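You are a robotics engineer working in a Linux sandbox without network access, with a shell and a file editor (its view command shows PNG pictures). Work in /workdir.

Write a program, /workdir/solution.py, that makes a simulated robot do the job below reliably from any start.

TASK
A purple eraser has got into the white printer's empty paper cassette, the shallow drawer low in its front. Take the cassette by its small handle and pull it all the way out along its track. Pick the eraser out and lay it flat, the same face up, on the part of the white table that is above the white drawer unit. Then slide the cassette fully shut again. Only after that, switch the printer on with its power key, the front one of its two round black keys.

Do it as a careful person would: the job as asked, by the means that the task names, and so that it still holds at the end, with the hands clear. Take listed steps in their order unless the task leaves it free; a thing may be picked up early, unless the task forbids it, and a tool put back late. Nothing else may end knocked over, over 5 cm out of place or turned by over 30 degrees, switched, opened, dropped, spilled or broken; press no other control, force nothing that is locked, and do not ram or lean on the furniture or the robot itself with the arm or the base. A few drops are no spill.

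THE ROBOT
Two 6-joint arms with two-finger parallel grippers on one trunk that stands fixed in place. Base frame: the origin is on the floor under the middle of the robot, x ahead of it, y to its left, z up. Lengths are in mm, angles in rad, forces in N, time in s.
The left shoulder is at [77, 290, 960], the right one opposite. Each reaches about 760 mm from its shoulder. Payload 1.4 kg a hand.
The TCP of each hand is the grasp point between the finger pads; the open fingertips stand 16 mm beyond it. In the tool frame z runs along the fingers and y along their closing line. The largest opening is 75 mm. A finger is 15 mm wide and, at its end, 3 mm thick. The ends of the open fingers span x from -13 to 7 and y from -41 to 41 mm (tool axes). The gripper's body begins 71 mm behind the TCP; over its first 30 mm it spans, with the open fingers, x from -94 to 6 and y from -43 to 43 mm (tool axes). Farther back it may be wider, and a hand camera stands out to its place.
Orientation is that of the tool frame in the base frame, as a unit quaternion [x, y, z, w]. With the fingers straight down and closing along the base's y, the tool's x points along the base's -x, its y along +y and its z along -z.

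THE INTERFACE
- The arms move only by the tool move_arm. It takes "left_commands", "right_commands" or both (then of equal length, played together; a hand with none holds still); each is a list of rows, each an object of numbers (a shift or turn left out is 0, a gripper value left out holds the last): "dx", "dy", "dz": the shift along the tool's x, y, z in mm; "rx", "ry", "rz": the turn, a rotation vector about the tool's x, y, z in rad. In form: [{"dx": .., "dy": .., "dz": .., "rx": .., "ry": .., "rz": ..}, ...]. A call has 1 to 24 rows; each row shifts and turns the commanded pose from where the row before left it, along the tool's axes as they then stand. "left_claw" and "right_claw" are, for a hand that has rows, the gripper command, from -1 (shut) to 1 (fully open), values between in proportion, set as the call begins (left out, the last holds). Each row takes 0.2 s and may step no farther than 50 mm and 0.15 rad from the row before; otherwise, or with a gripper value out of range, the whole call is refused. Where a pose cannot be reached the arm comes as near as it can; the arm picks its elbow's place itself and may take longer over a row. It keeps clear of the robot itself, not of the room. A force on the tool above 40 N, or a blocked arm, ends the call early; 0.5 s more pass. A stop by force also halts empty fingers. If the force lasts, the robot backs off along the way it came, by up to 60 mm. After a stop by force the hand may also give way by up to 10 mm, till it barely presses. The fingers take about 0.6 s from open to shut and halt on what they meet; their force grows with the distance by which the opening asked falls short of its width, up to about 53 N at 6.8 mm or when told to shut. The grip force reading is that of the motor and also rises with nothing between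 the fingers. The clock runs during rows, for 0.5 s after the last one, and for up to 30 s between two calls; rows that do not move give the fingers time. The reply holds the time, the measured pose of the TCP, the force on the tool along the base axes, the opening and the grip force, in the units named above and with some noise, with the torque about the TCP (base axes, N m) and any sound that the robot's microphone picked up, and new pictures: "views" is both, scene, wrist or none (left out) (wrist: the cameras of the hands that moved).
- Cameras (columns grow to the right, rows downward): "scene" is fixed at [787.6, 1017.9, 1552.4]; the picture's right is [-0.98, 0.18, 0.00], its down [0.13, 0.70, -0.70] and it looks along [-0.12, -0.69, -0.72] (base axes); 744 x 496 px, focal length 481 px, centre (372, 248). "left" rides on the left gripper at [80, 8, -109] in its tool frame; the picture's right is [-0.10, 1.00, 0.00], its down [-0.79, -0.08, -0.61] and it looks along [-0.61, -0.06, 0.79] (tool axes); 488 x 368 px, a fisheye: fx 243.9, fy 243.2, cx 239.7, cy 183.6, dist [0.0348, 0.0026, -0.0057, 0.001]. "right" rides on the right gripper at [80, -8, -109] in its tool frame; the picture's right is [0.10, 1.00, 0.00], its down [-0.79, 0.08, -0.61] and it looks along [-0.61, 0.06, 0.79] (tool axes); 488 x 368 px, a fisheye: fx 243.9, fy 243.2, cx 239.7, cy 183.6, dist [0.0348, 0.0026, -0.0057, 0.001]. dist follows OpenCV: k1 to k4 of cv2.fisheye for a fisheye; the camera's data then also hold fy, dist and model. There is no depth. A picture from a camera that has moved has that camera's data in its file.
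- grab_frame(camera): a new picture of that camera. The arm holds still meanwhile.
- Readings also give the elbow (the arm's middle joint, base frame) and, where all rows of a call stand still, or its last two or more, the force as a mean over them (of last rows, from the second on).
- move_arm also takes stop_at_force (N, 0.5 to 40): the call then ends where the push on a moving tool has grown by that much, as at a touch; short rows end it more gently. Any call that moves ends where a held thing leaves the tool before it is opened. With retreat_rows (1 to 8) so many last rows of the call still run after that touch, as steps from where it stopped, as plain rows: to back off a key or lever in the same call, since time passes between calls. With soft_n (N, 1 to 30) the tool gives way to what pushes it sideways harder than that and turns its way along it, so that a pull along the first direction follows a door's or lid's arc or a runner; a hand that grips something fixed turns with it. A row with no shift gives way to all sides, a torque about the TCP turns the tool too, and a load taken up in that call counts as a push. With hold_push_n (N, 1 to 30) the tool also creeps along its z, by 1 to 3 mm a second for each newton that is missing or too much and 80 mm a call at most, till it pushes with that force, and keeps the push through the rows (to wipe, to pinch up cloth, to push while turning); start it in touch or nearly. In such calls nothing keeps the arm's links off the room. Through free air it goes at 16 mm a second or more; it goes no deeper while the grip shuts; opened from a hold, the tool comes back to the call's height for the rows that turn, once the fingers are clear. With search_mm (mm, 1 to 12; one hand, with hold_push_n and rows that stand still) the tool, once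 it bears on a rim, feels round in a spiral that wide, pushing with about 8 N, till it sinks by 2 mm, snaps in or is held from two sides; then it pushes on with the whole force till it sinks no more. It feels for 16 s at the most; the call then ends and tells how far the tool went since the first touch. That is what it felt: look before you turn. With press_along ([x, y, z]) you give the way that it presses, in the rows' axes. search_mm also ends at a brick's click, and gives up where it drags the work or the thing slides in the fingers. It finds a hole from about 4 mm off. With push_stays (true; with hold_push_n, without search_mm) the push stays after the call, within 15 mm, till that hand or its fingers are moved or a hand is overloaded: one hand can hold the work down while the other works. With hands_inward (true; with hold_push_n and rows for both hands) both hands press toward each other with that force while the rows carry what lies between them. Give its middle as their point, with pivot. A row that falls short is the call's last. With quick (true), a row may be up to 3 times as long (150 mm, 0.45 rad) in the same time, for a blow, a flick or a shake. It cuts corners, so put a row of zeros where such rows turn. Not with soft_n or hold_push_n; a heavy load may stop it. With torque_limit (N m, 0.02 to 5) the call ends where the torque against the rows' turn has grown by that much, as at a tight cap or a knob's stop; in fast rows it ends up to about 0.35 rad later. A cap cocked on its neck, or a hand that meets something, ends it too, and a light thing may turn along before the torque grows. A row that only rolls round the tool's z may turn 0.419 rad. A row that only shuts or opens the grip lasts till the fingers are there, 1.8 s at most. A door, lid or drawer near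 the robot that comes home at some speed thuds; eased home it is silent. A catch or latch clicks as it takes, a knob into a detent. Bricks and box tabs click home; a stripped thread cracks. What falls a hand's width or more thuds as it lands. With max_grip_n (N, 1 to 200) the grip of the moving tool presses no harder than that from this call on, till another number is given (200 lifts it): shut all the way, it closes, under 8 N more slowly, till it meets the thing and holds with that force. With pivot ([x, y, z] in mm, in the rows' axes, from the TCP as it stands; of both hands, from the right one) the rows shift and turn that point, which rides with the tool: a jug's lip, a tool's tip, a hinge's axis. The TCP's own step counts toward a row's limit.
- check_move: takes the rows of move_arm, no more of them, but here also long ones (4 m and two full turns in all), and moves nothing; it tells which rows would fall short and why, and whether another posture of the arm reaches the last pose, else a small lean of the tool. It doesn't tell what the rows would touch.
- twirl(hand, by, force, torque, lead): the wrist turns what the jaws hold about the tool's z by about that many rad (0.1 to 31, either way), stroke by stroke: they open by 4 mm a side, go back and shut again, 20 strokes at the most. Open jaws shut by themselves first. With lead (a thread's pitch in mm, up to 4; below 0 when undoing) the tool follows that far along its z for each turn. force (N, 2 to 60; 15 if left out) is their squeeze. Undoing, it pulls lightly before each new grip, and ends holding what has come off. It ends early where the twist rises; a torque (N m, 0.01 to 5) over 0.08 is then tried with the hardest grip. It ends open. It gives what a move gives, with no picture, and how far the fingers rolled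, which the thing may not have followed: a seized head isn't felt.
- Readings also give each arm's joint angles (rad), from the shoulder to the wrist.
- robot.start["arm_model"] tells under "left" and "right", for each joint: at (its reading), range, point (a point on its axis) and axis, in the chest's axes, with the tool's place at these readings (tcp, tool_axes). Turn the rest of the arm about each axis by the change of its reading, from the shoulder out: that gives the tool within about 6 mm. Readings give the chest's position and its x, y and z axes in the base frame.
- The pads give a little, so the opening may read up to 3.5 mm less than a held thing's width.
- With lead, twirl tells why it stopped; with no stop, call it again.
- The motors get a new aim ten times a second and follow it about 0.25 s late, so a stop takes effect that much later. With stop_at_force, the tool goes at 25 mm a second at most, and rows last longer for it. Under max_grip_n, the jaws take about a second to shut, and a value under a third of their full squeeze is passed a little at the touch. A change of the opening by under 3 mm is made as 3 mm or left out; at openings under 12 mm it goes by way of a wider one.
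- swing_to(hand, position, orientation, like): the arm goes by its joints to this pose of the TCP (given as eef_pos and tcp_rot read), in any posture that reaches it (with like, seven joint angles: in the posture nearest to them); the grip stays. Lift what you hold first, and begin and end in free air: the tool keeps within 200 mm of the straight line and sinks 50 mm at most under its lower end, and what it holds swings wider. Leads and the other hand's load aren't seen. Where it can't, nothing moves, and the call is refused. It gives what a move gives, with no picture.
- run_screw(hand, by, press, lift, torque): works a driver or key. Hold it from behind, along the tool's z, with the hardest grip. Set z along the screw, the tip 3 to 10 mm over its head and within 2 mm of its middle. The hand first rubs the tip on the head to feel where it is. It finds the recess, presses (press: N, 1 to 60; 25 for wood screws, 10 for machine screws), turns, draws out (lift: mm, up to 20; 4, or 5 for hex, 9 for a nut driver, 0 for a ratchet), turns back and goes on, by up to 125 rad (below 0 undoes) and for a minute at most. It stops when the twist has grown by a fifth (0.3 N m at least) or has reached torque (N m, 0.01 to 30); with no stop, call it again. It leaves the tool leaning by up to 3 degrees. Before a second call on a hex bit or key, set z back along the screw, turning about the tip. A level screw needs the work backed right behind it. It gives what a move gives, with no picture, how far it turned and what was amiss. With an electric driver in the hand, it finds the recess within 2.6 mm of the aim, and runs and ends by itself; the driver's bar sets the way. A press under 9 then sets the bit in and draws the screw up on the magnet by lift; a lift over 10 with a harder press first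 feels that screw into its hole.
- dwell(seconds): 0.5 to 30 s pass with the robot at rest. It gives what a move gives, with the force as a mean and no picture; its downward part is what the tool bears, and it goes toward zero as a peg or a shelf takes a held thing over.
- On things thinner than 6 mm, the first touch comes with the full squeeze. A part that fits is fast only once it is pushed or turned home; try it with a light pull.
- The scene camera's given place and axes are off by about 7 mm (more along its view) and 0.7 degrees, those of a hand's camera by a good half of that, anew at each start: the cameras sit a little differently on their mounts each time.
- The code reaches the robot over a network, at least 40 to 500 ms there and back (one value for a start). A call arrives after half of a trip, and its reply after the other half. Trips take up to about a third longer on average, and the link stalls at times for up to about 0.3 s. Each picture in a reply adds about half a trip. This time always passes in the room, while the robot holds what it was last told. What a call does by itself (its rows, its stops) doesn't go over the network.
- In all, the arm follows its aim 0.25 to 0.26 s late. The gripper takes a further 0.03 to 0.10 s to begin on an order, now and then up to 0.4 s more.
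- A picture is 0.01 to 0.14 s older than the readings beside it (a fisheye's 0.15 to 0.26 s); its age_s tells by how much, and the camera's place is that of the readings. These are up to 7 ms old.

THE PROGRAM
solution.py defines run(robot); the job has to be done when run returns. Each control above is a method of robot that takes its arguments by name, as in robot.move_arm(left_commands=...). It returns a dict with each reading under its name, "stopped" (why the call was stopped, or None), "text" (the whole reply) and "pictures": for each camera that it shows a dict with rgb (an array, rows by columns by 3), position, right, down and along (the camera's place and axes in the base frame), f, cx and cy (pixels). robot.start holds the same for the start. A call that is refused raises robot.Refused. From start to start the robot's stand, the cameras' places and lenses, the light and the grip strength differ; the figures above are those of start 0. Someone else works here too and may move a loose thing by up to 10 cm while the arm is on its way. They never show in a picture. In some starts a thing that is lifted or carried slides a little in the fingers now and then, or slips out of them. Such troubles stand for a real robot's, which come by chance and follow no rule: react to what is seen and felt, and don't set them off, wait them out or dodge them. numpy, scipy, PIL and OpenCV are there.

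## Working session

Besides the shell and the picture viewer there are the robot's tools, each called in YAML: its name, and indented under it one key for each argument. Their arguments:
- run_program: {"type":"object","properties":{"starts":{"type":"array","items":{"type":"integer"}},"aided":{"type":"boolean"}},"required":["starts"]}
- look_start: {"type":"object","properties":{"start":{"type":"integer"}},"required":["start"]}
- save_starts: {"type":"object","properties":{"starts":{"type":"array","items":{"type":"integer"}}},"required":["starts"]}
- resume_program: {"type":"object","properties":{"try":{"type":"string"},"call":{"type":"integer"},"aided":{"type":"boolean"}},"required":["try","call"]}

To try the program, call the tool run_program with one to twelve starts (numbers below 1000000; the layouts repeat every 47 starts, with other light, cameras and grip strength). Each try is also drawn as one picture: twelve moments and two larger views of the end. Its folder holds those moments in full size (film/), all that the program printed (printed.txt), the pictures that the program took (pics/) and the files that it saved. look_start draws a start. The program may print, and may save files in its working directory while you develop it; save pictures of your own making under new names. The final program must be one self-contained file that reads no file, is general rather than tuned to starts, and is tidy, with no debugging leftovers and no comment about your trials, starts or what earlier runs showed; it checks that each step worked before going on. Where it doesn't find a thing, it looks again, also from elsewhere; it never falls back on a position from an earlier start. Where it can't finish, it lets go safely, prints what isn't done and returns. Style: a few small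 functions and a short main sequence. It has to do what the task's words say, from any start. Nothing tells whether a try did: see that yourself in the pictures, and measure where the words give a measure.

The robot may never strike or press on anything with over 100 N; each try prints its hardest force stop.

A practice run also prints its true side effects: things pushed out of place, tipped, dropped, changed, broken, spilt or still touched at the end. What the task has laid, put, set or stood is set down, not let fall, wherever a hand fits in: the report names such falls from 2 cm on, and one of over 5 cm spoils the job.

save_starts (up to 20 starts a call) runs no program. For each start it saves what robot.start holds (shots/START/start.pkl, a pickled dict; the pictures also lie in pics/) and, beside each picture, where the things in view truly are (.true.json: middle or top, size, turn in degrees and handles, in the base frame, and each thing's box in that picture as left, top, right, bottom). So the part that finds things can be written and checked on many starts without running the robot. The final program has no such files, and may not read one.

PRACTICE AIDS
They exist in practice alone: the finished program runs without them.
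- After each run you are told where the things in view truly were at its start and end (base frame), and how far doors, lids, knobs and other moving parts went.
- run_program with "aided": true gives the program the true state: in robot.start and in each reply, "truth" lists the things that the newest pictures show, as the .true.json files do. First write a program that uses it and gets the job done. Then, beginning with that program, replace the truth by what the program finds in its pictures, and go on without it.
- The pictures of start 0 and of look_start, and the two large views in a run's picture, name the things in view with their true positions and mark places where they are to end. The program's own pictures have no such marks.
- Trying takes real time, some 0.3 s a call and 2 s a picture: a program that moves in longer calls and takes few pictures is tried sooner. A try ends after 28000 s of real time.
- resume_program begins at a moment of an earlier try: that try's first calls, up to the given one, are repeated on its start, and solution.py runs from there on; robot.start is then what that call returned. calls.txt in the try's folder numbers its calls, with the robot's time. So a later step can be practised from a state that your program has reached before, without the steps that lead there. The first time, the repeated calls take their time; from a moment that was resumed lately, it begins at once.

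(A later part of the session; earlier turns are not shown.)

```bash
cd /workdir; cat src/a_model.py; cat src/d_hand.py
```

```text
"""Take the eraser out of the printer's cassette, shut the cassette and switch the printer on.

Places are given in the desk frame: the base frame's axes and heights, with x and y counted from
the handle of the shut cassette. Each hand finds that frame by fitting the edges of the printer
and the table to its camera's pictures, which also takes out the error of its own readings.
"""
from collections import namedtuple
from contextlib import suppress
from itertools import product

import cv2
import numpy as np
from scipy.spatial.transform import Rotation


class Trouble(Exception):
    """A step could not be done."""


def unit(v):
    v = np.asarray(v, float)
    return v / np.maximum(np.linalg.norm(v, axis=-1, keepdims=True), 1e-9)


def turn(rotvec):
    return Rotation.from_rotvec(rotvec).as_matrix()


def turn_between(first, second):
    """Rotation vector, in outer axes, that takes the first set of axes to the second."""
    return Rotation.from_matrix(second @ first.T).as_rotvec()


def attitude(pitch, yaw=0, roll=0):
    """Tool axes: fingers raised by pitch from straight down, heading yaw, rolled (degrees)."""
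    return Rotation.from_euler("ZYZ", [yaw, 180 - pitch, roll], degrees=True).as_matrix()


def heading(yaw):
    return np.array([np.cos(np.radians(yaw)), np.sin(np.radians(yaw)), 0.0])


# ---------------------------------------------------------------- shapes of the things (mm)

X, Y, Z = np.eye(3)
TABLE_TOP, TABLE_FRONT = 757.0, -78.5
HANDLE, TRAVEL = np.array([0.0, 0.0, 776.0]), 125.0
TRAY_FLOOR, TRAY_RIM, TRAY_SIDE = 769.0, 783.5, 75.5
POWER_KEY, PRINT_KEY = np.array([58.0, 108.0, 819.0]), np.array([98.0, 108.0, 833.0])
DISPLAY = np.array([148.0, 108.3, 847.7])
KEY_UP, KEY_RADIUS, KEY_HEIGHT = unit([-0.33, 0, 0.944]), 9.5, 3.3
ERASER_LENGTH, ERASER_WIDTH, ERASER_HEIGHT = 62.0, 22.0, 12.0
SLEEVE_LENGTH, SLEEVE_OFFSET = 38.0, 10.8

DARK, BLUE, GREEN, PURPLE = range(4)
ANYWHERE, OVER_TABLE, OVER_FLOOR = range(3)
EDGE = np.dtype([("at", float, 3), ("along", float, 3), ("facing", float, 3),
                 ("tone", int), ("slides", float), ("shown", int)])


def line(a, b, tone=DARK, facing=(0, 0, 0), slides=0, shown=ANYWHERE, count=None):
    """Sample points of an edge that has more of its tone on the left, going from a to b."""
    a, b = np.array(a, float), np.array(b, float)
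    count = count or int(np.clip(1.6 * np.linalg.norm(b - a) ** 0.5, 3, 60))
    return np.array([(a + (b - a) * (i + 0.5) / count, unit(b - a), facing, tone, slides, shown)
                     for i in range(count)], EDGE)


def key_outline(top):
    """The far half of a black key's top rim and the near half of its foot."""
    angles = np.arange(16) * np.pi / 8
    outward = np.outer(np.cos(angles), np.cross(Y, KEY_UP)) + np.outer(np.sin(angles), Y)
    return np.array([(top + KEY_RADIUS * o - drop * KEY_UP, np.cross(KEY_UP, o), side * o, DARK, 0, ANYWHERE)
                     for o in outward for drop, side in ((0, -1), (KEY_HEIGHT, 1))], EDGE)


DESK_EDGES = np.concatenate([
    # table: front edge and middle leg
    line((TABLE_FRONT, -560, 741.5), (TABLE_FRONT, 700, 741.5), DARK, -X),
    line((-55.4, 14.8, 730), (-55.4, 14.8, 200), DARK, -X),
    line((-55.4, 32.9, 200), (-55.4, 32.9, 730), DARK, -X),
    # printer: slot, lid, key panel, display and keys
    line((22.8, 80, 790), (22.8, -270, 790), DARK, -X),
    line((23.1, 80.9, 806.5), (219.1, 80.9, 875), DARK, Y),
    line((223.8, -350, 881), (223.8, 78, 881), BLUE, KEY_UP),
    line((159, -355.6, 859.8), (21, -355.6, 811.8), DARK, KEY_UP),
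    line((219.6, 83.8, 870.2), (25.6, 83.8, 803.2), DARK, Y),
    line((222.3, 88, 870.7), (222.3, 128, 870.7), BLUE, KEY_UP),
    line((23, 86, 762.5), (23, 128, 762.5), DARK, -X),
    line((141.5, 88.5, 845.1), (153.5, 88.5, 849.3), GREEN, KEY_UP),
    line((155.1, 89, 850.7), (155.1, 128, 850.7), GREEN, KEY_UP),
    line((153.4, 127.7, 849.6), (141.4, 127.7, 845.4), GREEN, KEY_UP),
    line((141.2, 128, 845.3), (141.2, 89, 845.3), GREEN, KEY_UP),
    key_outline(POWER_KEY),
    key_outline(PRINT_KEY),
    # cassette's handle: bluer than the table, paler than the floor
    line((2.4, -29, 778.2), (2.4, 29, 778.2), BLUE, -X, 1, OVER_TABLE),
    line((-2.2, 29, 773.8), (-2.2, -29, 773.8), BLUE, -X, 1, OVER_TABLE),
    line((2.4, 29, 778.2), (2.4, -29, 778.2), DARK, -X, 1, OVER_FLOOR),
    line((-2.2, -29, 773.8), (-2.2, 29, 773.8), DARK, -X, 1, OVER_FLOOR),
    # cassette's front panel and left wall
    line((17.8, 77, 783.5), (17.8, -77, 783.5), DARK, Z, 1),
    line((16.8, -77, 765.9), (16.8, 77, 765.9), DARK, -X, 1),
    line((24.9, 77, 783.5), (24.9, -77, 783.5), DARK, Z, 1),
    line((16.4, -78.4, 782), (16.4, -78.4, 766), DARK, -X, 1),
    line((17.6, 79.9, 766), (17.6, 79.9, 782), DARK, -X, 1),
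    line((30, 79.3, 766.3), (140, 79.3, 766.3), DARK, Y, 1),
])


UNIT_WIDTH = 474.0
UNIT_EDGES = np.concatenate([
    line((-95, UNIT_WIDTH / 2, 300), (-95, UNIT_WIDTH / 2, 670)),
    line((-90, UNIT_WIDTH / 2, 680), (-30, UNIT_WIDTH / 2, 680)),
    line((-30, -UNIT_WIDTH / 2, 680), (-90, -UNIT_WIDTH / 2, 680)),
    line((-95, -UNIT_WIDTH / 2, 670), (-95, -UNIT_WIDTH / 2, 300)),
])


def sleeve_half():
    """One end and one long side of the eraser's purple sleeve, about the middle of its foot."""
    a, b = np.array([(-SLEEVE_LENGTH, -ERASER_WIDTH, 0), (SLEEVE_LENGTH, -ERASER_WIDTH, 0)]) / 2
    top = Z * ERASER_HEIGHT
    return np.concatenate([line(b + top, top - a, PURPLE, count=7), line(a + top, b + top, PURPLE, Y, count=10),
                           line(a, b, PURPLE, -Y, count=10), line(b, b + top, PURPLE, -Y, count=4),
                           line(a + top, a, PURPLE, -Y, count=4)])


def placed(edges, position, yaw=0):
    """The edges turned by yaw about z and moved to that position."""
    moved, axes = edges.copy(), turn(Z * np.radians(yaw))
    for field in ("at", "along", "facing"):
        moved[field] = edges[field] @ axes.T
    moved["at"] += position
    return moved


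SLEEVE_EDGES = np.concatenate([sleeve_half(), placed(sleeve_half(), 0, 180)])


def box(low, high, *more_faces):
    """A convex solid as rows of outward normal and distance."""
    faces = np.c_[np.vstack([np.eye(3), -np.eye(3)]), np.r_[high, np.negative(low)]]
    return np.vstack([faces, *more_faces])


SLOPE = KEY_UP @ [22.7, 0, 800.6]
TABLE = box((TABLE_FRONT, -700, 741), (280, 900, TABLE_TOP))
PRINTER = [box((22.5, -355, TABLE_TOP), (223, 132, 900), np.r_[KEY_UP, SLOPE]),
           box((21, -355, 800), (223, 80, 900), np.r_[KEY_UP, SLOPE + 11])]
LID_LIP = box((13, -225, 798), (23, -48, 812))
OVER_SLOT = [PRINTER[1], LID_LIP, box((22.5, -355, 786), (223, 132, 800))]


def cassette_block(slide):
    return box((17 - slide, -79, 765), (160 - slide, 79, 783))


def cassette_walls(slide):
    return [box((-3 - slide, -79, 765), (28 - slide, 79, TRAY_RIM)),
            box((17 - slide, TRAY_SIDE, 765), (45, 80, TRAY_RIM)),
            box((17 - slide, -80, 765), (45, -TRAY_SIDE, TRAY_RIM))]


def distance(points, solids):
    """How far each point lies, at the least, outside all the solids."""
    return np.min([(points @ s[:, :3].T - s[:, 3]).max(-1) for s in solids], axis=0)


def hidden(eye, points, solids, margin):
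    """Which points have a solid, shrunk by the margin, between them and the eye."""
    blocked = np.zeros(len(points), bool)
    for faces in solids:
        rate = (points - eye) @ faces[:, :3].T
        t = (faces[:, 3] - margin - faces[:, :3] @ eye) / np.where(np.abs(rate) < 1e-9, 1e-9, rate)
        blocked |= np.where(rate < 0, t, 0).max(1) < np.where(rate >= 0, t, 1).min(1).clip(max=1)
    return blocked


def finger_edges(opening):
    """Outline of the open fingers as their camera sees it, in the tool frame."""
    outline = [((7.8, 21.2, -51.1), (7.8, 6.25, -15.1), 10), ((7.8, 6.25, -15.1), (7.4, 1.7, 11.9), 10),
               ((7.4, 1.2, 11.9), (7.4, 0.5, 11.9), 3), ((-10, 0, 10.9), (-45.6, 0.6, -39), 10)]
    lines = []
    for (a, b, count), side in product(outline, (1, -1)):
        ends = (np.array([a, b]) + Y * opening / 2) * [1, side, 1]
        lines.append(line(*ends[::side], count=count))
    return np.concatenate(lines)


# ---------------------------------------------------------------- moving

SHOULDER, ELBOW, SHOULDER_PLAY = 1, 3, 16.0


def arm_posture(model, angles):
    """TCP, tool axes, and a point and the axis of each joint, in the chest's axes."""
    axes, origin, points, hinges = np.eye(3), np.zeros(3), [], []
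    turns = turn(unit(model["axis"]) * (angles - model["at"])[:, None])
    for point, hinge, turned in zip(np.array(model["point"]), model["axis"], turns):
        points.append(origin + axes @ point)
        hinges.append(axes @ hinge)
        axes = axes @ turned
        origin = points[-1] - axes @ point
    return origin + axes @ model["tcp"], axes @ np.transpose(model["tool_axes"]), np.array(points), np.array(hinges)


class Hand:
    """One arm, moved in the desk frame.

    The joints trail, so each move goes by what is still missing. The shoulder has the most play,
    so the hand comes down on a thing by that joint alone, turning it one way only.
    """

    def __init__(self, robot, side):
        self.robot, self.side, self.reply = robot, side, robot.start
        self.outward = 1 if side == "left" else -1
        self.model, self.chest = robot.start["arm_model"][side], np.transpose(robot.start["chest axes"])
        self.error, self.was_sinking = np.zeros(6), True
        shot, (position, axes) = robot.start["pictures"][side], self.read_pose()
        self.mount = ((shot["position"] - position) @ axes,
                      axes.T @ np.transpose([shot["right"], shot["down"], shot["along"]]))

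    @property
    def opening(self):
        return self.reply[self.side + "_gripper_width"]

    @property
    def angles(self):
        return np.array(self.reply[self.side + "_joint angles"])

    @property
    def clicked(self):
        return "click" in str(self.reply.get("heard"))

    def read_pose(self):
        return (np.array(self.reply[self.side + "_eef_pos"], float),
                Rotation.from_quat(self.reply[self.side + "_tcp_rot"]).as_matrix())

    @property
    def position(self):
        return self.read_pose()[0] + self.error[:3]

    @property
    def axes(self):
        return turn(self.error[3:]) @ self.read_pose()[1]

    def angles_for(self, position, axes):
        """The joint angles that come nearest to a pose."""
        position = (position - self.error[:3] - self.robot.start["chest position"]) @ self.chest
        axes = self.chest.T @ turn(-self.error[3:]) @ axes
        angles, (low, high) = np.array(self.model["at"]), np.transpose(self.model["range"])
        for _ in range(20):
            tcp, tool, points, hinges = arm_posture(self.model, angles)
            miss = np.r_[position - tcp, 200 * turn_between(tool, axes)]
            if np.linalg.norm(miss) < 0.3:
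                return angles, True
            rates = np.c_[np.cross(hinges, tcp - points), 200 * hinges]
            change = np.linalg.solve(rates @ rates.T + 50 * np.eye(len(angles)), rates @ miss)
            angles = (angles + change / max(1, np.abs(change).max() / 0.4)).clip(low, high)
        return angles, False

    def bend(self, position, axes):
        """The elbow's angle at a pose, 0 where that is out of reach."""
        angles, reached = self.angles_for(position, axes)
        return angles[ELBOW] * reached

    def raised(self, position, axes, by):
        """That pose, swung about the shoulder till it is so much higher."""
        tcp, _, points, hinges = arm_posture(self.model, self.angles_for(position, axes)[0])
        arm, hinge = self.chest @ (tcp - points[SHOULDER]), self.chest @ hinges[SHOULDER]
        swing = hinge * by / np.cross(hinge, arm)[2]
        return position + turn(swing) @ arm - arm, turn(turn(self.error[3:]) @ swing) @ axes

    def send(self, rows, opening=None, **options):
        if opening is not None:
            options[self.side + "_claw"] = min(opening / 37.5 - 1, 1.0)
        before = self.angles[SHOULDER]
        try:
            self.reply = self.robot.move_arm(**{self.side + "_commands": rows}, **options)
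        except self.robot.Refused as refusal:
            raise Trouble(f"a move of the {self.side} arm was refused: {refusal}") from refusal
        if abs(self.angles[SHOULDER] - before) > 0.006:
            self.was_sinking = self.angles[SHOULDER] > before
        if self.reply["stopped"]:
            raise Trouble(f"the {self.side} arm was stopped: {self.reply['stopped']}")

    def shift(self, by, rotvec=np.zeros(3), step=45, **options):
        """Shift and turn along a straight line."""
        count = int(max(1, np.ceil(np.linalg.norm(by) / step), np.ceil(np.linalg.norm(rotvec) / 0.12)))
        ahead, each = by @ self.read_pose()[1] / count, rotvec @ self.axes / count
        rows = [dict(zip(("dx", "dy", "dz", "rx", "ry", "rz"), map(float, [*ahead @ turn(i * each), *each])))
                for i in range(count)]
        for first in range(0, count, 24):
            self.send(rows[first:first + 24], **options)

    def move(self, position, axes, **options):
        self.shift(position - self.position, turn_between(self.axes, axes), **options)

    def grip(self, opening, force=200):
        self.send([{"dx": 0.0}] * 5, opening, max_grip_n=force)

    def rise(self, by, step=10):
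        self.move(*self.raised(self.position, self.axes, by), step=step)

    def rise_to(self, level):
        for _ in range(5):
            if self.position[2] < level - 3:
                self.rise(level - self.position[2])

    def glide(self, position, axes):
        """Move there without dipping on the way."""
        if self.was_sinking and self.angles_for(position, axes)[0][SHOULDER] < self.angles[SHOULDER] - 0.01:
            self.rise(SHOULDER_PLAY)
        self.move(position, axes, step=15)

    def sink_to(self, level, press=8.0, gentle=False):
        """Sink to that level, to a click, or till so many mm of command go into pressing; True at the level."""
        lost = -SHOULDER_PLAY * (1 if self.was_sinking else 3)
        while lost < press and self.position[2] > level + 0.8:
            before = self.position[2]
            by = min(before - level, 3 if gentle else max(0.6 * (before - level), 3))
            self.rise(-by, step=8)
            if self.clicked:
                return False
            gone = before - self.position[2]
            lost = 0 if gone > max(0.6 * by, 1.5) else lost + max(by - gone, 0.5)
        return lost < press

    def line_up(self, position, axes):
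        """Get to where sinking leads to that pose."""
        for _ in range(6):
            height = self.position[2] - position[2]
            if np.linalg.norm(self.raised(position, axes, height)[0] - self.position) < 1.3:
                return
            self.move(*self.raised(position, axes, max(height, 24)), step=10)

    def hover(self, position, axes):
        """Come down from above till just over that pose."""
        for height in (28, 8):
            self.line_up(position, axes)
            self.sink_to(position[2] + height)

    def picture(self):
        self.send([{"dx": 0.0}], views="wrist")
        return Picture(self.reply["pictures"][self.side])

    def calibrate(self):
        """Find how the camera sits on the hand, holding the open fingers against various backgrounds."""
        fits = []
        for pitch, yaw in ((50, 0), (55, 15), (40, -10), (62, -10), (20, 0)):
            self.move(np.array([430, 200 * self.outward, 970]), attitude(pitch, yaw), opening=75)
            fits.append(fit_mount(self.picture(), self.mount, self.opening))
            if fits[-1].share > 0.85:
                break
        if best(fits).share < 0.6:
            raise Trouble(f"the {self.side} camera can't make out its fingers")
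        self.mount = best(fits).x

    def look(self, slide):
        """Take a picture and place it and the hand in the desk frame, by the readings if it shows too little."""
        view = View(self.picture(), self.read_pose(), self.mount, self.opening, np.r_[self.error, slide])
        view.locate()
        self.error = view.x[:6]
        return view
```

```bash
cd /workdir; cat src/b_vision.py; cat src/c_eraser.py; ls runs/030*; ls runs/027_start12871
```

```text
# ---------------------------------------------------------------- seeing

class Picture:
    """A fisheye picture with the measures of tone in which edges are sought."""

    def __init__(self, shot):
        self.centre, self.focal = np.array([shot["cx"], shot["cy"]]), np.array([shot["f"], shot["fy"]])
        self.bend = np.r_[shot["dist"][::-1], 1.0]
        rgb = cv2.GaussianBlur(shot["rgb"].astype(np.float32), (0, 0), 0.7)
        self.grey = rgb @ np.float32([0.25, 0.5, 0.25])
        smooth, white = cv2.GaussianBlur(rgb, (0, 0), 0.9), np.float32(np.percentile(self.grey, 75))
        self.colour = r, g, b = np.log(smooth + 12).transpose(2, 0, 1)
        self.tones = np.vstack([-self.grey / (0.7 * white), 3 * (b - r), 4 * g - 2 * (r + b),
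                                smooth @ np.float32([6, -12, 6]) / white])
        self.covered = np.zeros(self.grey.shape, np.uint8)

    def project(self, points):
        off_axis = np.hypot(points[..., :1], points[..., 1:2]) + 1e-9
        angle = np.arctan2(off_axis, points[..., 2:])
        scale = angle * np.polyval(self.bend, angle ** 2) / off_axis
        return self.centre + self.focal * points[..., :2] * scale

    def ray(self, pixel):
        flat = (pixel - self.centre) / self.focal
        angle = radius = np.linalg.norm(flat)
        for _ in range(6):
            angle = radius / np.polyval(self.bend, angle ** 2)
        return np.r_[np.sin(angle) * unit(flat), np.cos(angle)]

    def shows(self, pixels):
        """Which pixels lie inside the picture and are not covered by the hand."""
        limit = np.array(self.grey.shape[::-1]) - 5
        inside = (pixels > 4).all(1) & (pixels < limit).all(1)
        inside &= np.linalg.norm((pixels - self.centre) / self.focal, axis=1) < 1.03
        u, v = pixels.clip(0, limit).round().astype(int).T
        return inside & (self.covered[v, u] == 0)

    def match(self, points, tangents, tones, reach):
        """For edge points in camera axes: pixel, normal, offset of the best edge near by, its weight."""
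        pixels = self.project(points)
        normals = unit(self.project(points + 0.1 * tangents) - pixels)[:, ::-1] * [1, -1]
        steps = np.arange(-reach - 1, reach + 1.01, 0.5)
        u, v = (pixels[:, None] + steps[:, None] * normals[:, None]).transpose(2, 0, 1)
        v = v.clip(0, len(self.grey) - 1) + len(self.grey) * tones[:, None]
        profile = cv2.remap(self.tones, np.float32(u), np.float32(v), cv2.INTER_LINEAR,
                            borderMode=cv2.BORDER_REPLICATE)
        rise = profile[:, 2:] - profile[:, :-2]
        before, here, after, steps = rise[:, :-2], rise[:, 1:-1], rise[:, 2:], steps[2:-2]
        peaks = np.where((here >= before) & (here >= after), here, 0).clip(0)
        pick = (np.tanh(peaks / 0.12) * np.exp(-0.5 * (steps / reach) ** 2)).argmax(1)
        before, here, after, peak = (a[np.arange(len(pick)), pick] for a in (before, here, after, peaks))
        between = (0.25 * (after - before) / np.maximum(2 * here - before - after, 1e-6)).clip(-0.25, 0.25)
        return pixels, normals, steps[pick] + between, np.tanh((peak - 0.015).clip(0) / 0.06)

    def support(self, points, tangents, tones):
        """From 0 to 1 for each edge point: how well the picture bears it out."""
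        if not len(points):
            return np.zeros(1)
        _, _, offsets, weights = self.match(points, tangents, tones, 2)
        return weights * np.exp(-0.5 * (offsets / 0.9) ** 2)


Fit = namedtuple("Fit", "score share x")


def best(fits):
    return max(fits, key=lambda fit: fit.score)


def fit_edges(picture, visible, seen, x, expected, spread):
    """Vary x till the edges visible(x), put in camera axes by seen(x, edges), lie on the picture's."""
    for reach in (10, 7, 5, 3, 2, 2):
        edges = visible(x)
        if len(edges) < 20:
            return Fit(-np.inf, 0.0, x)
        pixels, normals, offsets, weights = picture.match(*seen(x, edges), edges["tone"], reach)
        slopes = 1e3 * np.array([((picture.project(seen(x + d, edges)[0]) - pixels) * normals).sum(1)
                                 for d in np.diag(spread * 1e-3)])
        step = np.zeros(len(x))
        for _ in range(5):
            trusted = slopes * weights / (1 + ((offsets - step @ slopes) / (0.3 * reach)) ** 2) / (reach / 2) ** 2
            step = np.linalg.solve(trusted @ slopes.T + np.eye(len(x)), trusted @ offsets - (x - expected) / spread)
        x = x + step * spread
    edges = visible(x)
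    support = picture.support(*seen(x, edges), edges["tone"])
    return Fit((support - 0.25).sum() - 0.5 * (((x - expected) / spread) ** 2).sum(), support.mean(), x)


def scattered(x, spread, count):
    """x itself and values strewn round it."""
    return x + np.r_[[0 * spread], 0.7 * spread * np.random.default_rng(0).standard_normal((count, len(x)))]


def fit_mount(picture, mount, opening):
    """Where the camera truly sits on its hand, from the fingers' outline; x is its place and axes."""
    edges = finger_edges(opening)

    def moved(x):
        return mount[0] + mount[1] @ x[:3], mount[1] @ turn(x[3:])

    def seen(x, edges):
        eye, axes = moved(x)
        return (edges["at"] - eye) @ axes, edges["along"] @ axes

    given, spread = np.zeros(6), np.array([4, 4, 8, 0.005, 0.005, 0.005])
    fit = best(fit_edges(picture, lambda x: edges, seen, x, given, spread) for x in scattered(given, 1.5 * spread, 60))
    return fit._replace(x=moved(fit.x))


class View:
    """A hand camera's picture placed in the desk frame.

    x holds the shift and the turn from the hand's read pose to its true one, and the cassette's slide.
    """

    SPREAD = np.array([10, 10, 10, 0.045, 0.045, 0.045, 3])

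    def __init__(self, picture, read_pose, mount, opening, x):
        self.picture, self.read_pose, self.mount, self.x = picture, read_pose, mount, x
        self.located = False
        finger = np.array([(8, 0, 16), (8, 3, 16), (-10, 0, 14), (8, 7, -15), (8, 30, -56),
                           (-70, 0, -56), (8, 0, -56)]) + Y * opening / 2
        body = np.array(list(product((-50, 8), (-48, 0, 48), (-56, -125))))
        for part in (finger, finger * [1, -1, 1], body):
            hull = cv2.convexHull(np.int32(picture.project((part - mount[0]) @ mount[1])))
            cv2.fillConvexPoly(picture.covered, hull, 1)
            cv2.polylines(picture.covered, [hull], True, 1, 8)

    def camera(self, x):
        tool = turn(x[3:6]) @ self.read_pose[1]
        return self.read_pose[0] + x[:3] + tool @ self.mount[0], tool @ self.mount[1]

    def pixels(self, x, points):
        eye, axes = self.camera(x)
        return self.picture.project((points - eye) @ axes)

    def point(self, x, pixel, height):
        """Where the line of sight through a pixel reaches that height."""
        eye, axes = self.camera(x)
        ray = axes @ self.picture.ray(pixel)
        return eye + ray * (height - eye[2]) / min(ray[2], -1e-3)

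    def sample(self, image, points):
        """An image's values at a grid of points."""
        u, v = np.float32(self.pixels(self.x, points)).transpose(2, 0, 1)
        return cv2.remap(image, u, v, cv2.INTER_LINEAR)

    def brightness(self, points):
        return np.log(self.sample(self.picture.grey, points) + 12)

    def seen(self, x, edges):
        eye, axes = self.camera(x)
        return (edges["at"] - np.outer(edges["slides"] * x[6], X) - eye) @ axes, edges["along"] @ axes

    def in_sight(self, x, edges, solids, margin=2):
        eye, points = self.camera(x)[0], edges["at"] - np.outer(edges["slides"] * x[6], X)
        facing = ((eye - points) * edges["facing"]).sum(1) >= 0
        return facing & ~hidden(eye, points, solids, margin) & self.picture.shows(self.pixels(x, points))

    def visible(self, x, edges=DESK_EDGES):
        edges = edges[edges["shown"] != (OVER_TABLE if x[6] > 20 - TABLE_FRONT else OVER_FLOOR)]
        return edges[self.in_sight(x, edges, [TABLE, *PRINTER, cassette_block(x[6])])]

    def support(self, x, edges):
        edges = self.visible(x, edges)
        return self.picture.support(*self.seen(x, edges), edges["tone"])

    def key_guesses(self):
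        """Values of x that put the two keys on a pair of small dark spots."""
        grey = self.picture.grey
        dark = grey < 0.6 * cv2.morphologyEx(grey, cv2.MORPH_CLOSE, np.ones((33, 33)))
        _, _, stats, centres = cv2.connectedComponentsWithStats(np.uint8(dark & (self.picture.covered == 0)))
        spots = [c for c, (_, _, w, h, area) in zip(centres, stats) if 12 < area < 1500 and area > 0.45 * w * h]
        guesses = []
        for x, spot in product(scattered(self.x, 1.3 * self.SPREAD, 200) if len(spots) > 1 else [], spots):
            x = x + np.r_[POWER_KEY - self.point(x, spot, POWER_KEY[2]), np.zeros(4)]
            size = np.linalg.norm(self.pixels(x, PRINT_KEY) - spot)
            miss = np.linalg.norm(spots - self.pixels(x, PRINT_KEY), axis=1).min()
            if miss < 0.25 * size:
                guesses.append((self.support(x, DESK_EDGES).mean(), x))
        return [x for _, x in sorted(guesses, key=lambda guess: -guess[0])[:80]]

    def fit(self, start, expected):
        return fit_edges(self.picture, self.visible, self.seen, start, expected, self.SPREAD)

    def locate(self):
        """Fit the desk, near where it is expected or else by the printer's keys, and adopt a good fit."""
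        fit = best(self.fit(x, self.x) for x in scattered(self.x, self.SPREAD, 30))
        if fit.share < 0.66:
            fit = best([fit] + [self.fit(x, np.r_[x[:2], self.x[2:]]) for x in self.key_guesses()])
        cassette = DESK_EDGES[DESK_EDGES["slides"] > 0]
        other = max((np.r_[fit.x[:6], slide] for slide in np.arange(0, TRAVEL + 1)),
                    key=lambda x: (self.support(x, cassette) - 0.25).sum())
        if abs(other[6] - fit.x[6]) > 2:
            rival = best(self.fit(x, other) for x in scattered(other, self.SPREAD, 10))
            fit = rival if rival.score > self.fit(fit.x, fit.x).score + 8 else fit
        self.located = fit.share > 0.52 and fit.score > (20 if fit.share > 0.62 else 35)
        if self.located:
            self.x = fit.x
        return fit


Eraser = namedtuple("Eraser", "foot yaw lettered")


def purple_spots(picture):
    """The middle of each purple patch."""
    r, g, b = picture.colour
    purple = ((r + b) / 2 - g > 0.17) & (r - g > 0.05) & (b - g > 0.03)
    _, _, stats, centres = cv2.connectedComponentsWithStats(np.uint8(purple))
    return [c for c, area in zip(centres[1:], stats[1:, 4]) if area > 40]


def unhidden(view, edges):
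    """Which of the eraser's edges neither the printer nor the cassette's walls hide."""
    return view.in_sight(view.x, edges, OVER_SLOT + cassette_walls(view.x[6]), 0)


def fit_sleeve(view, foot):
    """Fits of the sleeve, lying flat near foot, to the picture; x is its middle and its yaw."""
    def at(x, edges):
        return placed(edges, np.r_[x[:2], foot[2]], x[2])

    def visible(x):
        return SLEEVE_EDGES[unhidden(view, at(x, SLEEVE_EDGES))]

    def seen(x, edges):
        return view.seen(view.x, at(x, edges))

    starts = [np.r_[foot[:2], yaw] for yaw in range(0, 180, 15)]
    return [fit_edges(view.picture, visible, seen, x, x, np.array([8.0, 8.0, 25.0])) for x in starts]


def bare_end_support(view, foot, yaw):
    """How well the outline and the colour bear out that bare rubber stands out of the sleeve toward that yaw."""
    root, tip = (foot + heading(yaw) * d for d in (SLEEVE_LENGTH / 2 + 5, SLEEVE_OFFSET + ERASER_LENGTH / 2))
    side, eye = heading(yaw + 90) * ERASER_WIDTH / 2, view.camera(view.x)[0]
    near_face = np.linspace(root, tip, 7)[None, 2:6] + side * np.sign(side @ (eye - foot)) + 4.5 * Z
    total = 3 * view.sample(view.picture.colour[0] - view.picture.colour[2], near_face).mean()
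    for a, b in ((root + side, tip + side), (tip + side, tip - side), (tip - side, root - side)):
        ends = np.array([a, b]) + Z * ERASER_HEIGHT * (np.cross(Z, b - a) @ (eye - a) < 0)
        lines = [line(*ends[::way], tone) for way, tone in product((1, -1), (DARK, BLUE))]
        supports = [view.picture.support(*view.seen(view.x, edges), edges["tone"]) for edges in lines]
        total += max(np.where(unhidden(view, edges), s, 0.5).mean() for edges, s in zip(lines, supports))
    return total


def shows_lettering(view, foot, yaw):
    """Whether the sleeve's top is paler along its middle line than on both sides of it."""
    along, across = np.meshgrid(np.arange(-12, 13), np.arange(-8, 9))
    top = foot + ERASER_HEIGHT * Z + along[..., None] * heading(yaw) + across[..., None] * heading(yaw + 90)
    lines = view.sample(view.picture.colour[1], top).mean(1)
    return lines[6:11].max() - max(lines[:6].min(), lines[11:].min()) > 0.06


def find_eraser(view):
    """The eraser, if the view shows it lying flat in the cassette or on the table."""
    found = []
    for spot in purple_spots(view.picture):
        x, y, _ = view.point(view.x, spot, TRAY_FLOOR + 8)
        floor = TRAY_FLOOR if 25 - view.x[6] < x < 45 and abs(y) < 80 else TABLE_TOP
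        foot = view.point(view.x, spot, floor + 8) - 8 * Z
        if TABLE_FRONT - 30 < foot[0] < 200 and abs(foot[1]) < 800:
            found += [(fit, floor) for fit in fit_sleeve(view, foot)]
    fit, floor = max(found, key=lambda f: f[0].share, default=(None, None))
    if fit is None or fit.share < 0.6:
        return None
    foot = np.r_[fit.x[:2], floor]
    yaw = max(fit.x[2], fit.x[2] + 180, key=lambda yaw: bare_end_support(view, foot, yaw))
    return Eraser(foot + SLEEVE_OFFSET * heading(yaw), yaw, shows_lettering(view, foot, yaw))


def find_drawer_unit(view):
    """The y of the drawer unit's middle, if the view shows both its sides."""
    def visible(x):
        return UNIT_EDGES[view.in_sight(view.x, placed(UNIT_EDGES, x), [TABLE])]

    fit = best(fit_edges(view.picture, visible, lambda x, edges: view.seen(view.x, placed(edges, x)),
                         y * Y, y * Y, np.array([10.0, 30.0, 10.0])) for y in np.arange(-400.0, 900, 25))
    return fit.x[1] if fit.share > 0.6 and fit.score > 20 else None


class TableMap:
    """How much bare table there is round each place. Shadows shift between views, things don't."""

    CELL, CORNER = 3.0, np.array([TABLE_FRONT + 12, 100, TABLE_TOP])

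    def __init__(self):
        self.taken, self.clear = np.ones((70, 250), np.uint8), np.zeros((70, 250))

    def add(self, view):
        rows, columns = np.indices(self.taken.shape)
        points = self.CORNER + self.CELL * np.dstack([rows, columns, 0 * rows])
        tone = cv2.GaussianBlur(view.brightness(points), (0, 0), 0.8)
        shown = view.picture.shows(view.pixels(view.x, points.reshape(-1, 3))).reshape(tone.shape)
        bare = shown & (np.hypot(*np.gradient(tone)) < 0.035) & (tone > np.median(tone[shown]) - 0.6)
        self.taken &= cv2.dilate(np.uint8(~bare), np.ones((3, 3)))
        _, labels, stats, _ = cv2.connectedComponentsWithStats(self.taken)
        specks = stats[labels, cv2.CC_STAT_AREA] < 60
        self.clear = self.CELL * cv2.distanceTransform(np.uint8((self.taken == 0) | specks), cv2.DIST_L2, 5)

    def room(self, a, b):
        """The least room along the line from a to b."""
        cells = ((np.linspace(a, b, 30) - self.CORNER)[:, :2] / self.CELL).round().astype(int)
        return self.clear[tuple(cells.clip(0, np.array(self.clear.shape) - 1).T)].min()


def display_tone(view):
    """The brightness of the display's line of lettering against the panel on both sides of it."""
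    up, across = np.meshgrid([-14, -12, -2, 0, 2, 12, 14], np.arange(-15, 16))
    tone = view.brightness(DISPLAY + np.dstack([up * KEY_UP[2], across, -up * KEY_UP[0]]))
    return np.median(tone[:, 2:5].mean(1) - tone[:, [0, 1, 5, 6]].mean(1))
calls.txt
dev.txt
film
film.png
looks.pkl
pics
printed.txt
solution.py
calls.txt
film
film.png
pics
printed.txt
solution.py
```

```bash
cd /workdir; ls runs/030*/pics runs/030*/film; cat runs/030*/dev.txt | cut -c1-220 | tail -60; cat src/z_dev.py | head -80; ls *.py
```

```text
runs/030_start12871/film:
00_82s.png
01_89s.png
02_96s.png
03_102s.png
04_108s.png
05_114s.png
06_130s.png
07_138s.png
08_146s.png
09_154s.png
10_163s.png
11_171s.png

runs/030_start12871/pics:
060_left.json
060_left.png
060_right.json
060_right.png
063_left.json
063_left.png
067_right.json
067_right.png
069_right.json
069_right.png
074_left.json
074_left.png
076_left.json
076_left.png
079_left.json
079_left.png
081_left.json
081_left.png
084_left.json
084_left.png
089_right.json
089_right.png
116_left.json
116_left.png
89.1 l calibrate<find_printer cmd [  90.4 -100.1   -9. ] got [ 94.4 -97.3  12.5] at [430.4 200.3 971.5] F [-3.  2.  0.] w 75.0 0.1 el 2.18  
   MOUNT 0.96 [  81.2    6.7 -112. ]
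92.5 l park<find_printer cmd [-92.6  99.8 -35.7] got [-103.2   97.2  -15.3] at [327.1 297.5 955.7] F [-4. -1. -3.] w 75.0 0.2 el 1.995  
95.6 r calibrate<find_printer cmd [-137.  -118.7   61.1] got [-189.5  -30.5   52.7] at [ 432.4 -198.   967.6] F [-0. -2. -1.] w 75.0 0.1 el 2.178  
   MOUNT 0.96 [  84.6   -6.8 -112.5]
100.5 r find_printer<_resumed cmd [-40.4  88.8 -86. ] got [  9.5 133.7 -28.9] at [440.5 -64.2 937.5] F [-0. -2.  0.] w 75.0 0.0 el 2.035  
   LOOK 0 True 186.0 0.79 x [-615.3  131.5   -2.2] [-1.8  0.2  0.5] 124.5 moved [-615.3  131.5   -2.2] [-1.8  0.2  0.5]
106.9 r park<find_printer cmd [-201.9 -112.2  -54.5] got [-111.7 -232.1   21.2] at [-286.6 -164.7  956.6] F [-4.  1. -4.] w 75.0 0.1 el 1.974  
108.1 l find_unit<_resumed cmd [ 30.2 -47.6  -6.5] got [ 25.6 -48.1  -5.3] at [-262.6  380.9  950.4] F [-3.  2. -1.] w 75.0 0.0 el 1.979  
   LOOK 1 True 141.0 0.77 x [-617.6  139.3   -1.9] [0.7 3.6 3.2] 124.3 moved [-2.4  7.8 -1.9] [0.7 3.6 3.2]
   UNIT 433.3983022198069
111.6 l look_from<find_spot cmd [163.  104.7 -63.3] got [169.  103.5 -43.1] at [-95.8 492.  905.5] F [-7. -2. -2.] w 75.0 0.1 el 1.778  
   LOOK 2 True 127.0 0.79 x [-616.9  130.6   -8.6] [-1.6  4.2  2.9] 124.5 moved [ 0.7 -8.7 -6.6] [-2.3  0.6 -0.3]
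114.5 l look_from<find_spot cmd [ -0.1 -70.    6.8] got [  4.6 -67.4   4.5] at [-90.5 416.1 903.4] F [ 4. -0. -1.] w 75.0 0.0 el 1.785  
   LOOK 3 True 130.0 0.8 x [-616.3  135.4  -10.5] [-1.1  4.1  2.7] 124.5 moved [ 0.6  4.8 -2. ] [ 0.5 -0.1 -0.2]
117.2 l look_from<find_spot cmd [ -4.2 -86.6   3.5] got [ -3.9 -85.6  10.5] at [-95.  334.4 911.8] F [-8.  3. -2.] w 75.0 0.0 el 1.749  
   LOOK 4 True 125.0 0.83 x [-615.3  138.1  -10. ] [-0.3  3.6  2.6] 124.9 moved [1.  2.7 0.6] [ 0.8 -0.5 -0.1]
120.7 l look_from<sightings cmd [  44.8 -238.7   -5.9] got [ -24.3 -243.2   -7.8] at [-118.2   93.1  904.7] F [-9.  8. -2.] w 75.0 0.0 el 1.306  
   LOOK 5 True 164.0 0.77 x [-612.4  144.9  -12. ] [2.1 3.9 2.8] 125.0 moved [ 3.   6.7 -2.1] [2.3 0.2 0.2]
   ERASER Eraser(foot=array([-19.1, -42. , 769. ]), yaw=np.float64(269.55980376295054), lettered=np.True_)
   PLAN [-19. -42.] 270 right [ 39.  75. -15. -15.   0.   0.   0.] to [-52.  32.] 2s
126.6 l park<try_moving cmd [-46.  374.   15.9] got [-158.7  343.5   45.2] at [-274.2  443.1  948.1] F [ 0.  1. -2.] w 75.0 0.0 el 1.997  
130.0 r pick<try_moving cmd [ 262.8  -47.3 -131.2] got [289.7 132.8 -41.6] at [  3.1 -31.9 915. ] F [-12.  -0.  -2.] w 45.0 0.0 el 1.044  
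131.7 r pick<try_moving cmd [ -4.4  -0.1 -67.7] got [ -7.9  -1.1 -68.8] at [ -4.8 -33.  846.2] F [-4. -0.  1.] w 45.0 0.0 el 1.009  
   LOOK 6 False 30.0 0.58 x [-614.9  118.3    2.7] [-1.3  0.5  1.6] 125.1 moved [  0.4 -13.1   4.9] [0.5 0.4 1.1]
   ERASER Eraser(foot=array([-20.5, -42.9, 769. ]), yaw=np.float64(270.84470475459756), lettered=np.True_)
135.2 r line_up<pick cmd [-1.2 -0.4  1.1] got [0.2 0.5 0.6] at [ -4.4 -32.3 847.3] F [7. 0. 1.] w 45.0 0.1 el 1.005  
136.4 r line_up<pick cmd [-1.3 -0.9  1.1] got [-3.5 -0.4 -7.9] at [ -7.9 -32.7 839.4] F [10. -1. -1.] w 45.0 0.0 el 1.049  
137.8 r sink_to<pick cmd [ -3.6  -0.4 -16.1] got [-1.1  0.  -2.7] at [ -9.  -32.7 836.7] F [-2. -1.  2.] w 45.0 0.0 el 1.054  
139.0 r sink_to<pick cmd [ -3.3  -0.4 -14.5] got [ -3.1  -0.6 -14.6] at [-12.1 -33.3 822.1] F [ 0. -0.  1.] w 45.0 0.0 el 1.054  
140.1 r sink_to<pick cmd [-1.5 -0.2 -5.7] got [-2.1 -0.2 -6.5] at [-14.2 -33.5 815.6] F [-3. -1.  1.] w 45.0 0.0 el 1.054  
141.1 r sink_to<pick cmd [-0.8 -0.1 -3. ] got [ 0.4  0.1 -0.4] at [-13.8 -33.4 815.2] F [ 0. -1.  2.] w 45.0 0.1 el 1.056  
142.1 r sink_to<pick cmd [-0.7 -0.1 -2.7] got [-3.3 -1.  -7.6] at [-17.1 -34.4 807.6] F [-8. -0.  1.] w 45.0 0.2 el 1.054  
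143.1 r line_up<pick cmd [2.  0.1 1.1] got [2.2 0.4 0.5] at [-14.9 -34.  808.1] F [-12.  -0.   0.] w 45.0 0.1 el 1.037  
144.4 r sink_to<pick cmd [-2.6 -0.3 -9.3] got [ 0.1  0.9 -1.6] at [-14.8 -33.1 806.5] F [4. 0. 2.] w 45.0 0.0 el 1.021  
145.7 r sink_to<pick cmd [-2.4 -0.3 -8.4] got [ 1.1  0.3 -1.7] at [-13.7 -32.8 804.8] F [1. 0. 3.] w 45.0 0.1 el 1.016  
146.8 r sink_to<pick cmd [-2.1 -0.3 -7.4] got [ 0.3  0.8 -1.2] at [-13.4 -32.  803.6] F [ 1. -1.  3.] w 45.0 0.0 el 1.018  
147.8 r sink_to<pick cmd [-1.9 -0.2 -6.6] got [ 0.7  3.1 -3.5] at [-12.7 -28.9 800.1] F [-7.  0.  5.] w 45.0 0.1 el 1.019  
149.2 r sink_to<pick cmd [-1.3 -0.2 -4.5] got [-0.2  1.6 -1.4] at [-12.9 -27.3 798.7] F [-12.  -1.   7.] w 45.0 0.1 el 1.025  
150.5 r sink_to<pick cmd [-2.5 -0.3 -8.5] got [ 0.2 -0.1 -1.2] at [-12.7 -27.4 797.5] F [-12.  -0.   6.] w 45.0 0.2 el 1.014  
151.8 r sink_to<pick cmd [-2.3 -0.3 -7.8] got [ 0.2 -0.1 -1.4] at [-12.5 -27.5 796.1] F [-12.   0.   9.] w 45.0 0.0 el 1.014  
152.8 r sink_to<pick cmd [-2.1 -0.3 -6.9] got [-0.2  1.2 -1.5] at [-12.7 -26.3 794.6] F [-8. -1. 11.] w 44.8 0.0 el 1.016  
153.9 r sink_to<pick cmd [-1.9 -0.2 -6. ] got [ 0.   0.3 -0.2] at [-12.7 -26.  794.4] F [-4.  0. 12.] w 44.8 0.0 el 1.012  
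   TROUBLE the fingers don't get down beside the eraser
154.9 r pick<try_moving cmd [0. 0. 0.] got [-0.1  0.   0. ] at [-12.8 -26.  794.4] F [-4. -0. 13.] w 44.8 0.0 el 1.012  
157.5 r rise_to<let_go cmd [25.1  2.9 85.7] got [-1.4 -3.3 19.1] at [-14.2 -29.3 813.5] F [-1.  0. -3.] w 45.0 0.1 el 1.007  
159.8 r rise_to<let_go cmd [17.2  2.1 66.6] got [14.9 -0.7 66.9] at [  0.7 -30.  880.4] F [ 3.  0. -1.] w 45.0 0.1 el 1.021  
163.0 r park<try_moving cmd [-151.9 -261.3    6.1] got [-280.1 -135.4   83.6] at [-279.4 -165.4  964. ] F [ 3.  1. -1.] w 75.0 0.1 el 1.955  
165.7 l look_from<sightings cmd [ 241.  -273.2 -101.2] got [ 151.  -353.4  -35.6] at [-123.2   89.7  912.5] F [ 2. -1.  0.] w 75.0 0.1 el 1.326  
   LOOK 7 True 168.0 0.78 x [-611.8  145.5  -12.3] [2.1 4.  2.9] 125.0 moved [ 0.6  0.7 -0.3] [0.  0.1 0.1]
   ERASER Eraser(foot=array([-18.8, -42.4, 769. ]), yaw=np.float64(269.9351887708669), lettered=np.True_)
   TROUBLE enough
169.8 l park<withdraw cmd [-33.4 380.1   1.4] got [-151.4  357.6   33.9] at [-274.3  447.5  945.9] F [ 2. -0.  2.] w 75.0 0.1 el 2.011  
170.9 r park<withdraw cmd [-5.9 -3.1 -6.2] got [-8.2 -4.2 -6.2] at [-287.6 -169.6  957.8] F [ 0.  1. -2.] w 75.0 0.1 el 1.976  


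# ---- development logging
import pickle, sys, time, traceback
np.set_printoptions(precision=1, suppress=True, linewidth=200)
_LOG = open("dev.txt", "w"); _PICS = []
def _say(*a): print(*a, file=_LOG, flush=True)
_send, _look, _find, _plan, _run, _loc, _lit, _unit, _press = Hand.send, Hand.look, find_eraser, plan_move, run, View.locate, display_tone, find_drawer_unit, plan_press
_init = Trouble.__init__
def _tr(self, *a): _say("   TROUBLE", *a); print("trouble:", *a); _init(self, *a)
Trouble.__init__ = _tr
def _who():
    f = sys._getframe(2); names = []
    while f and f.f_code.co_name != "run":
        if f.f_code.co_name not in ("<genexpr>", "<lambda>", "shift", "move", "send", "look", "views", "rise"): names.append(f.f_code.co_name)
        f = f.f_back
    return "<".join([n for n in names if n != "hover"][:2])
def send(self, rows, opening=None, **o):
    before, A = self.position, self.read_pose()[1]
    try: _send(self, rows, opening, **o)
    finally:
        r = self.reply; p = self.position
        if "views" not in o:
            cmd = A @ np.sum([[w.get(k, 0) for k in ("dx", "dy", "dz")] for w in rows], 0)
            _say(r["t"], self.side[0], _who(), "cmd", cmd, "got", p - before, "at", p, "F", np.round(r[self.side + "_contact_force"]), "w", self.opening, r[self.side + "_grip_force"], "el", r[self.side + "_joint angles"][3], r["stopped"] or "", r.get("heard", ""))
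def locate(self):
    x0 = self.x.copy(); f = _loc(self); ok = self.located
    _say("   LOOK", len(_PICS), ok, round(f.score, 0), round(f.share, 2), "x", f.x[:3], np.degrees(f.x[3:6]), round(f.x[6], 1), "moved", (f.x - x0)[:3], np.degrees((f.x - x0)[3:6]))
    _PICS.append(dict(read=self.read_pose, mount=self.mount, x0=x0, x=f.x, ok=ok, score=f.score, share=f.share))
    return ok
def look(self, slide):
    v = _look(self, slide)
    _PICS[-1].update(side=self.side, pic=self.reply["pictures"][self.side], w=self.opening, who=_who(), truth=self.reply.get("truth"))
    return v
def find_eraser(view):
    e = _find(view); _say("   ERASER", e); return e
def display_tone(view):
    e = _lit(view); _say("   LIT", round(float(e), 3)); return e
def find_drawer_unit(view):
    e = _unit(view); _say("   UNIT", e); return e
_fm = fit_mount
def fit_mount(*a):
    f = _fm(*a); _say("   MOUNT", round(f.share, 2), f.x[0]); return f
def plan_move(*a):
    t = time.process_time(); g = _plan(*a)
    _say("   PLAN", a[2].foot[:2].round(), round(a[2].yaw), *((g[0].hand.side, np.array(g[0][1:]).round(), "to", g[1][:2].round()) if g else ["swing"]), "%.0fs" % (time.process_time() - t)); return g
def plan_press(*a):
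    g = _press(*a); _say("   PRESS", g[0].side, g[1][0], round(np.degrees(np.arccos(-g[1][1][2, 2])))); return g
Hand.send, Hand.look, View.locate = send, look, locate
def run(robot):
    try:
        _run(robot)
    except Exception:
        _say(traceback.format_exc()); print(traceback.format_exc()[-400:])
    pickle.dump(_PICS, open("looks.pkl", "wb"))
ba.py
ba0.py
chk.py
chk2.py
chk3.py
core.py
data.py
ed.py
explib.py
fing.py
fitall.py
fr.py
geo.py
heat.py
jo.py
kin.py
ov.py
sheet.py
sm.py
solution.py
solution_v22.py
solution_v26.py
t2.py
t_alias.py
t_alias2.py
t_alias3.py
t_cov.py
t_disp.py
t_er.py
t_er2.py
t_er_all.py
t_fr.py
t_fr2.py
t_heat.py
t_loc.py
t_map.py
t_mount.py
t_ov.py
t_plan.py
t_reach.py
t_show.py
t_sl.py
t_unit.py
t_vis.py
tab.py
trk.py
x_drag.py
x_probe.py
x_repull.py
x_resume.py
x_short.py
x_slip.py
x_stage.py
```

```bash
cd /workdir; python3 -c "
from PIL import Image
a=Image.open('runs/030_start12871/pics/089_right.png').resize((976,736),Image.LANCZOS)
b=Image.open('runs/030_start12871/pics/084_left.png').resize((976,736),Image.LANCZOS)
c=Image.new('RGB',(1952,736));c.paste(a,(0,0));c.paste(b,(976,0));c.save('pics/f12871.png')"; cat t_cov.py; cat x_stage.py
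```

```text
import pickle,time,sys,numpy as np
from core import *
import core
st=pickle.load(open('shots/1/start.pkl','rb'))
class R: start=st
l,r=Hand(R,'left'),Hand(R,'right')
spot=np.array([10,555,TABLE_TOP])
def tn(t): return "S" if t is spot else "R" if t is RELAY_SPOT else "M"
LAY=[(666,-83),(616,-83),(566,-133),(666,-133),(616,-133)]
for H in [LAY[int(i)] for i in sys.argv[2]]:
  for h in (l,r): h.error=np.r_[-H[0],-H[1],0,0,0,0.]
  yaw=float(sys.argv[1]); ex=31*abs(np.cos(np.radians(yaw)))+11*abs(np.sin(np.radians(yaw))); ey=31*abs(np.sin(np.radians(yaw)))+11*abs(np.cos(np.radians(yaw)))
  print(H,yaw); t=time.time()
  for x in (28,22,15,0,-12,-25,-58,-75):
    out=[]
    for y in (75-ey,37,0,-37,ey-75):
        try: g,t_,_=plan_move(l,r,Eraser(np.array([x,y,TRAY_FLOOR]),yaw),spot,125); out.append(f"{tn(t_)}{g.hand.side[0]}{'E' if g.by_ends else 'W'}p{g.pitch}y{g.yaw:.0f}s{g.short}a{g.aside}".ljust(18))
        except TypeError: out.append('-'.ljust(18))
    print('%4.0f'%x,*out,flush=True)
  print(round(time.time()-t))


_STAGES = {0: (21, 0), 1: (29, 10), 2: (22, -30), 3: (10, 44), 4: (10, -44), 5: (30, -40), 6: (-10, -40)}
def _push(self, foot, way, length, axes, gap0):
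    """Shut fingertips come down at foot and go along way."""
    hand = self.right
    tip = min(FINGERTIP @ axes.T, key=lambda t: t[2])
    position = foot + gap0 * Z - tip
    hand.move(*hand.raised(position, axes, 100), opening=0)
    self.look_from(hand, *hand.raised(position, axes, 62), step=20)
    hand.hover(position, axes); hand.sink_to(position[2])
    for d in np.linspace(0, length, 2 + int(length / 15))[1:]:
        hand.move(position + way * d, axes, step=5)
    hand.shift(-way * (25 if way[0] > 0 else 8) + 5 * Z, step=6)
    hand.rise_to(860); self.park(hand)

_me0 = Job.move_eraser
def _me(self):
    import os
    number = int(os.getcwd().split("start")[-1]) if "start" in os.getcwd() else _STAGE
    x, y = _STAGES[number % 7]
    e = next(self.sightings(HANDLE)); self.park(self.left)
    if abs(y - e.foot[1]) > 5:
        s = np.sign(y - e.foot[1])
        _push(self, e.foot - s * 41 * Y - 4 * X, s * Y, abs(y - e.foot[1]) + 7, attitude(39), 3)
        e = next(self.sightings(HANDLE)); self.park(self.left)
    if x > e.foot[0]:
        _push(self, e.foot - 21 * X, X, x - e.foot[0] + 7, HANDLE_AXES, 4)
    else:
        _push(self, e.foot + 26 * X, -X, e.foot[0] - x + 13, attitude(30), 3)
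    print("staged", (x, y))
    _me0(self)
_STAGE = 0
Job.move_eraser = _me
```

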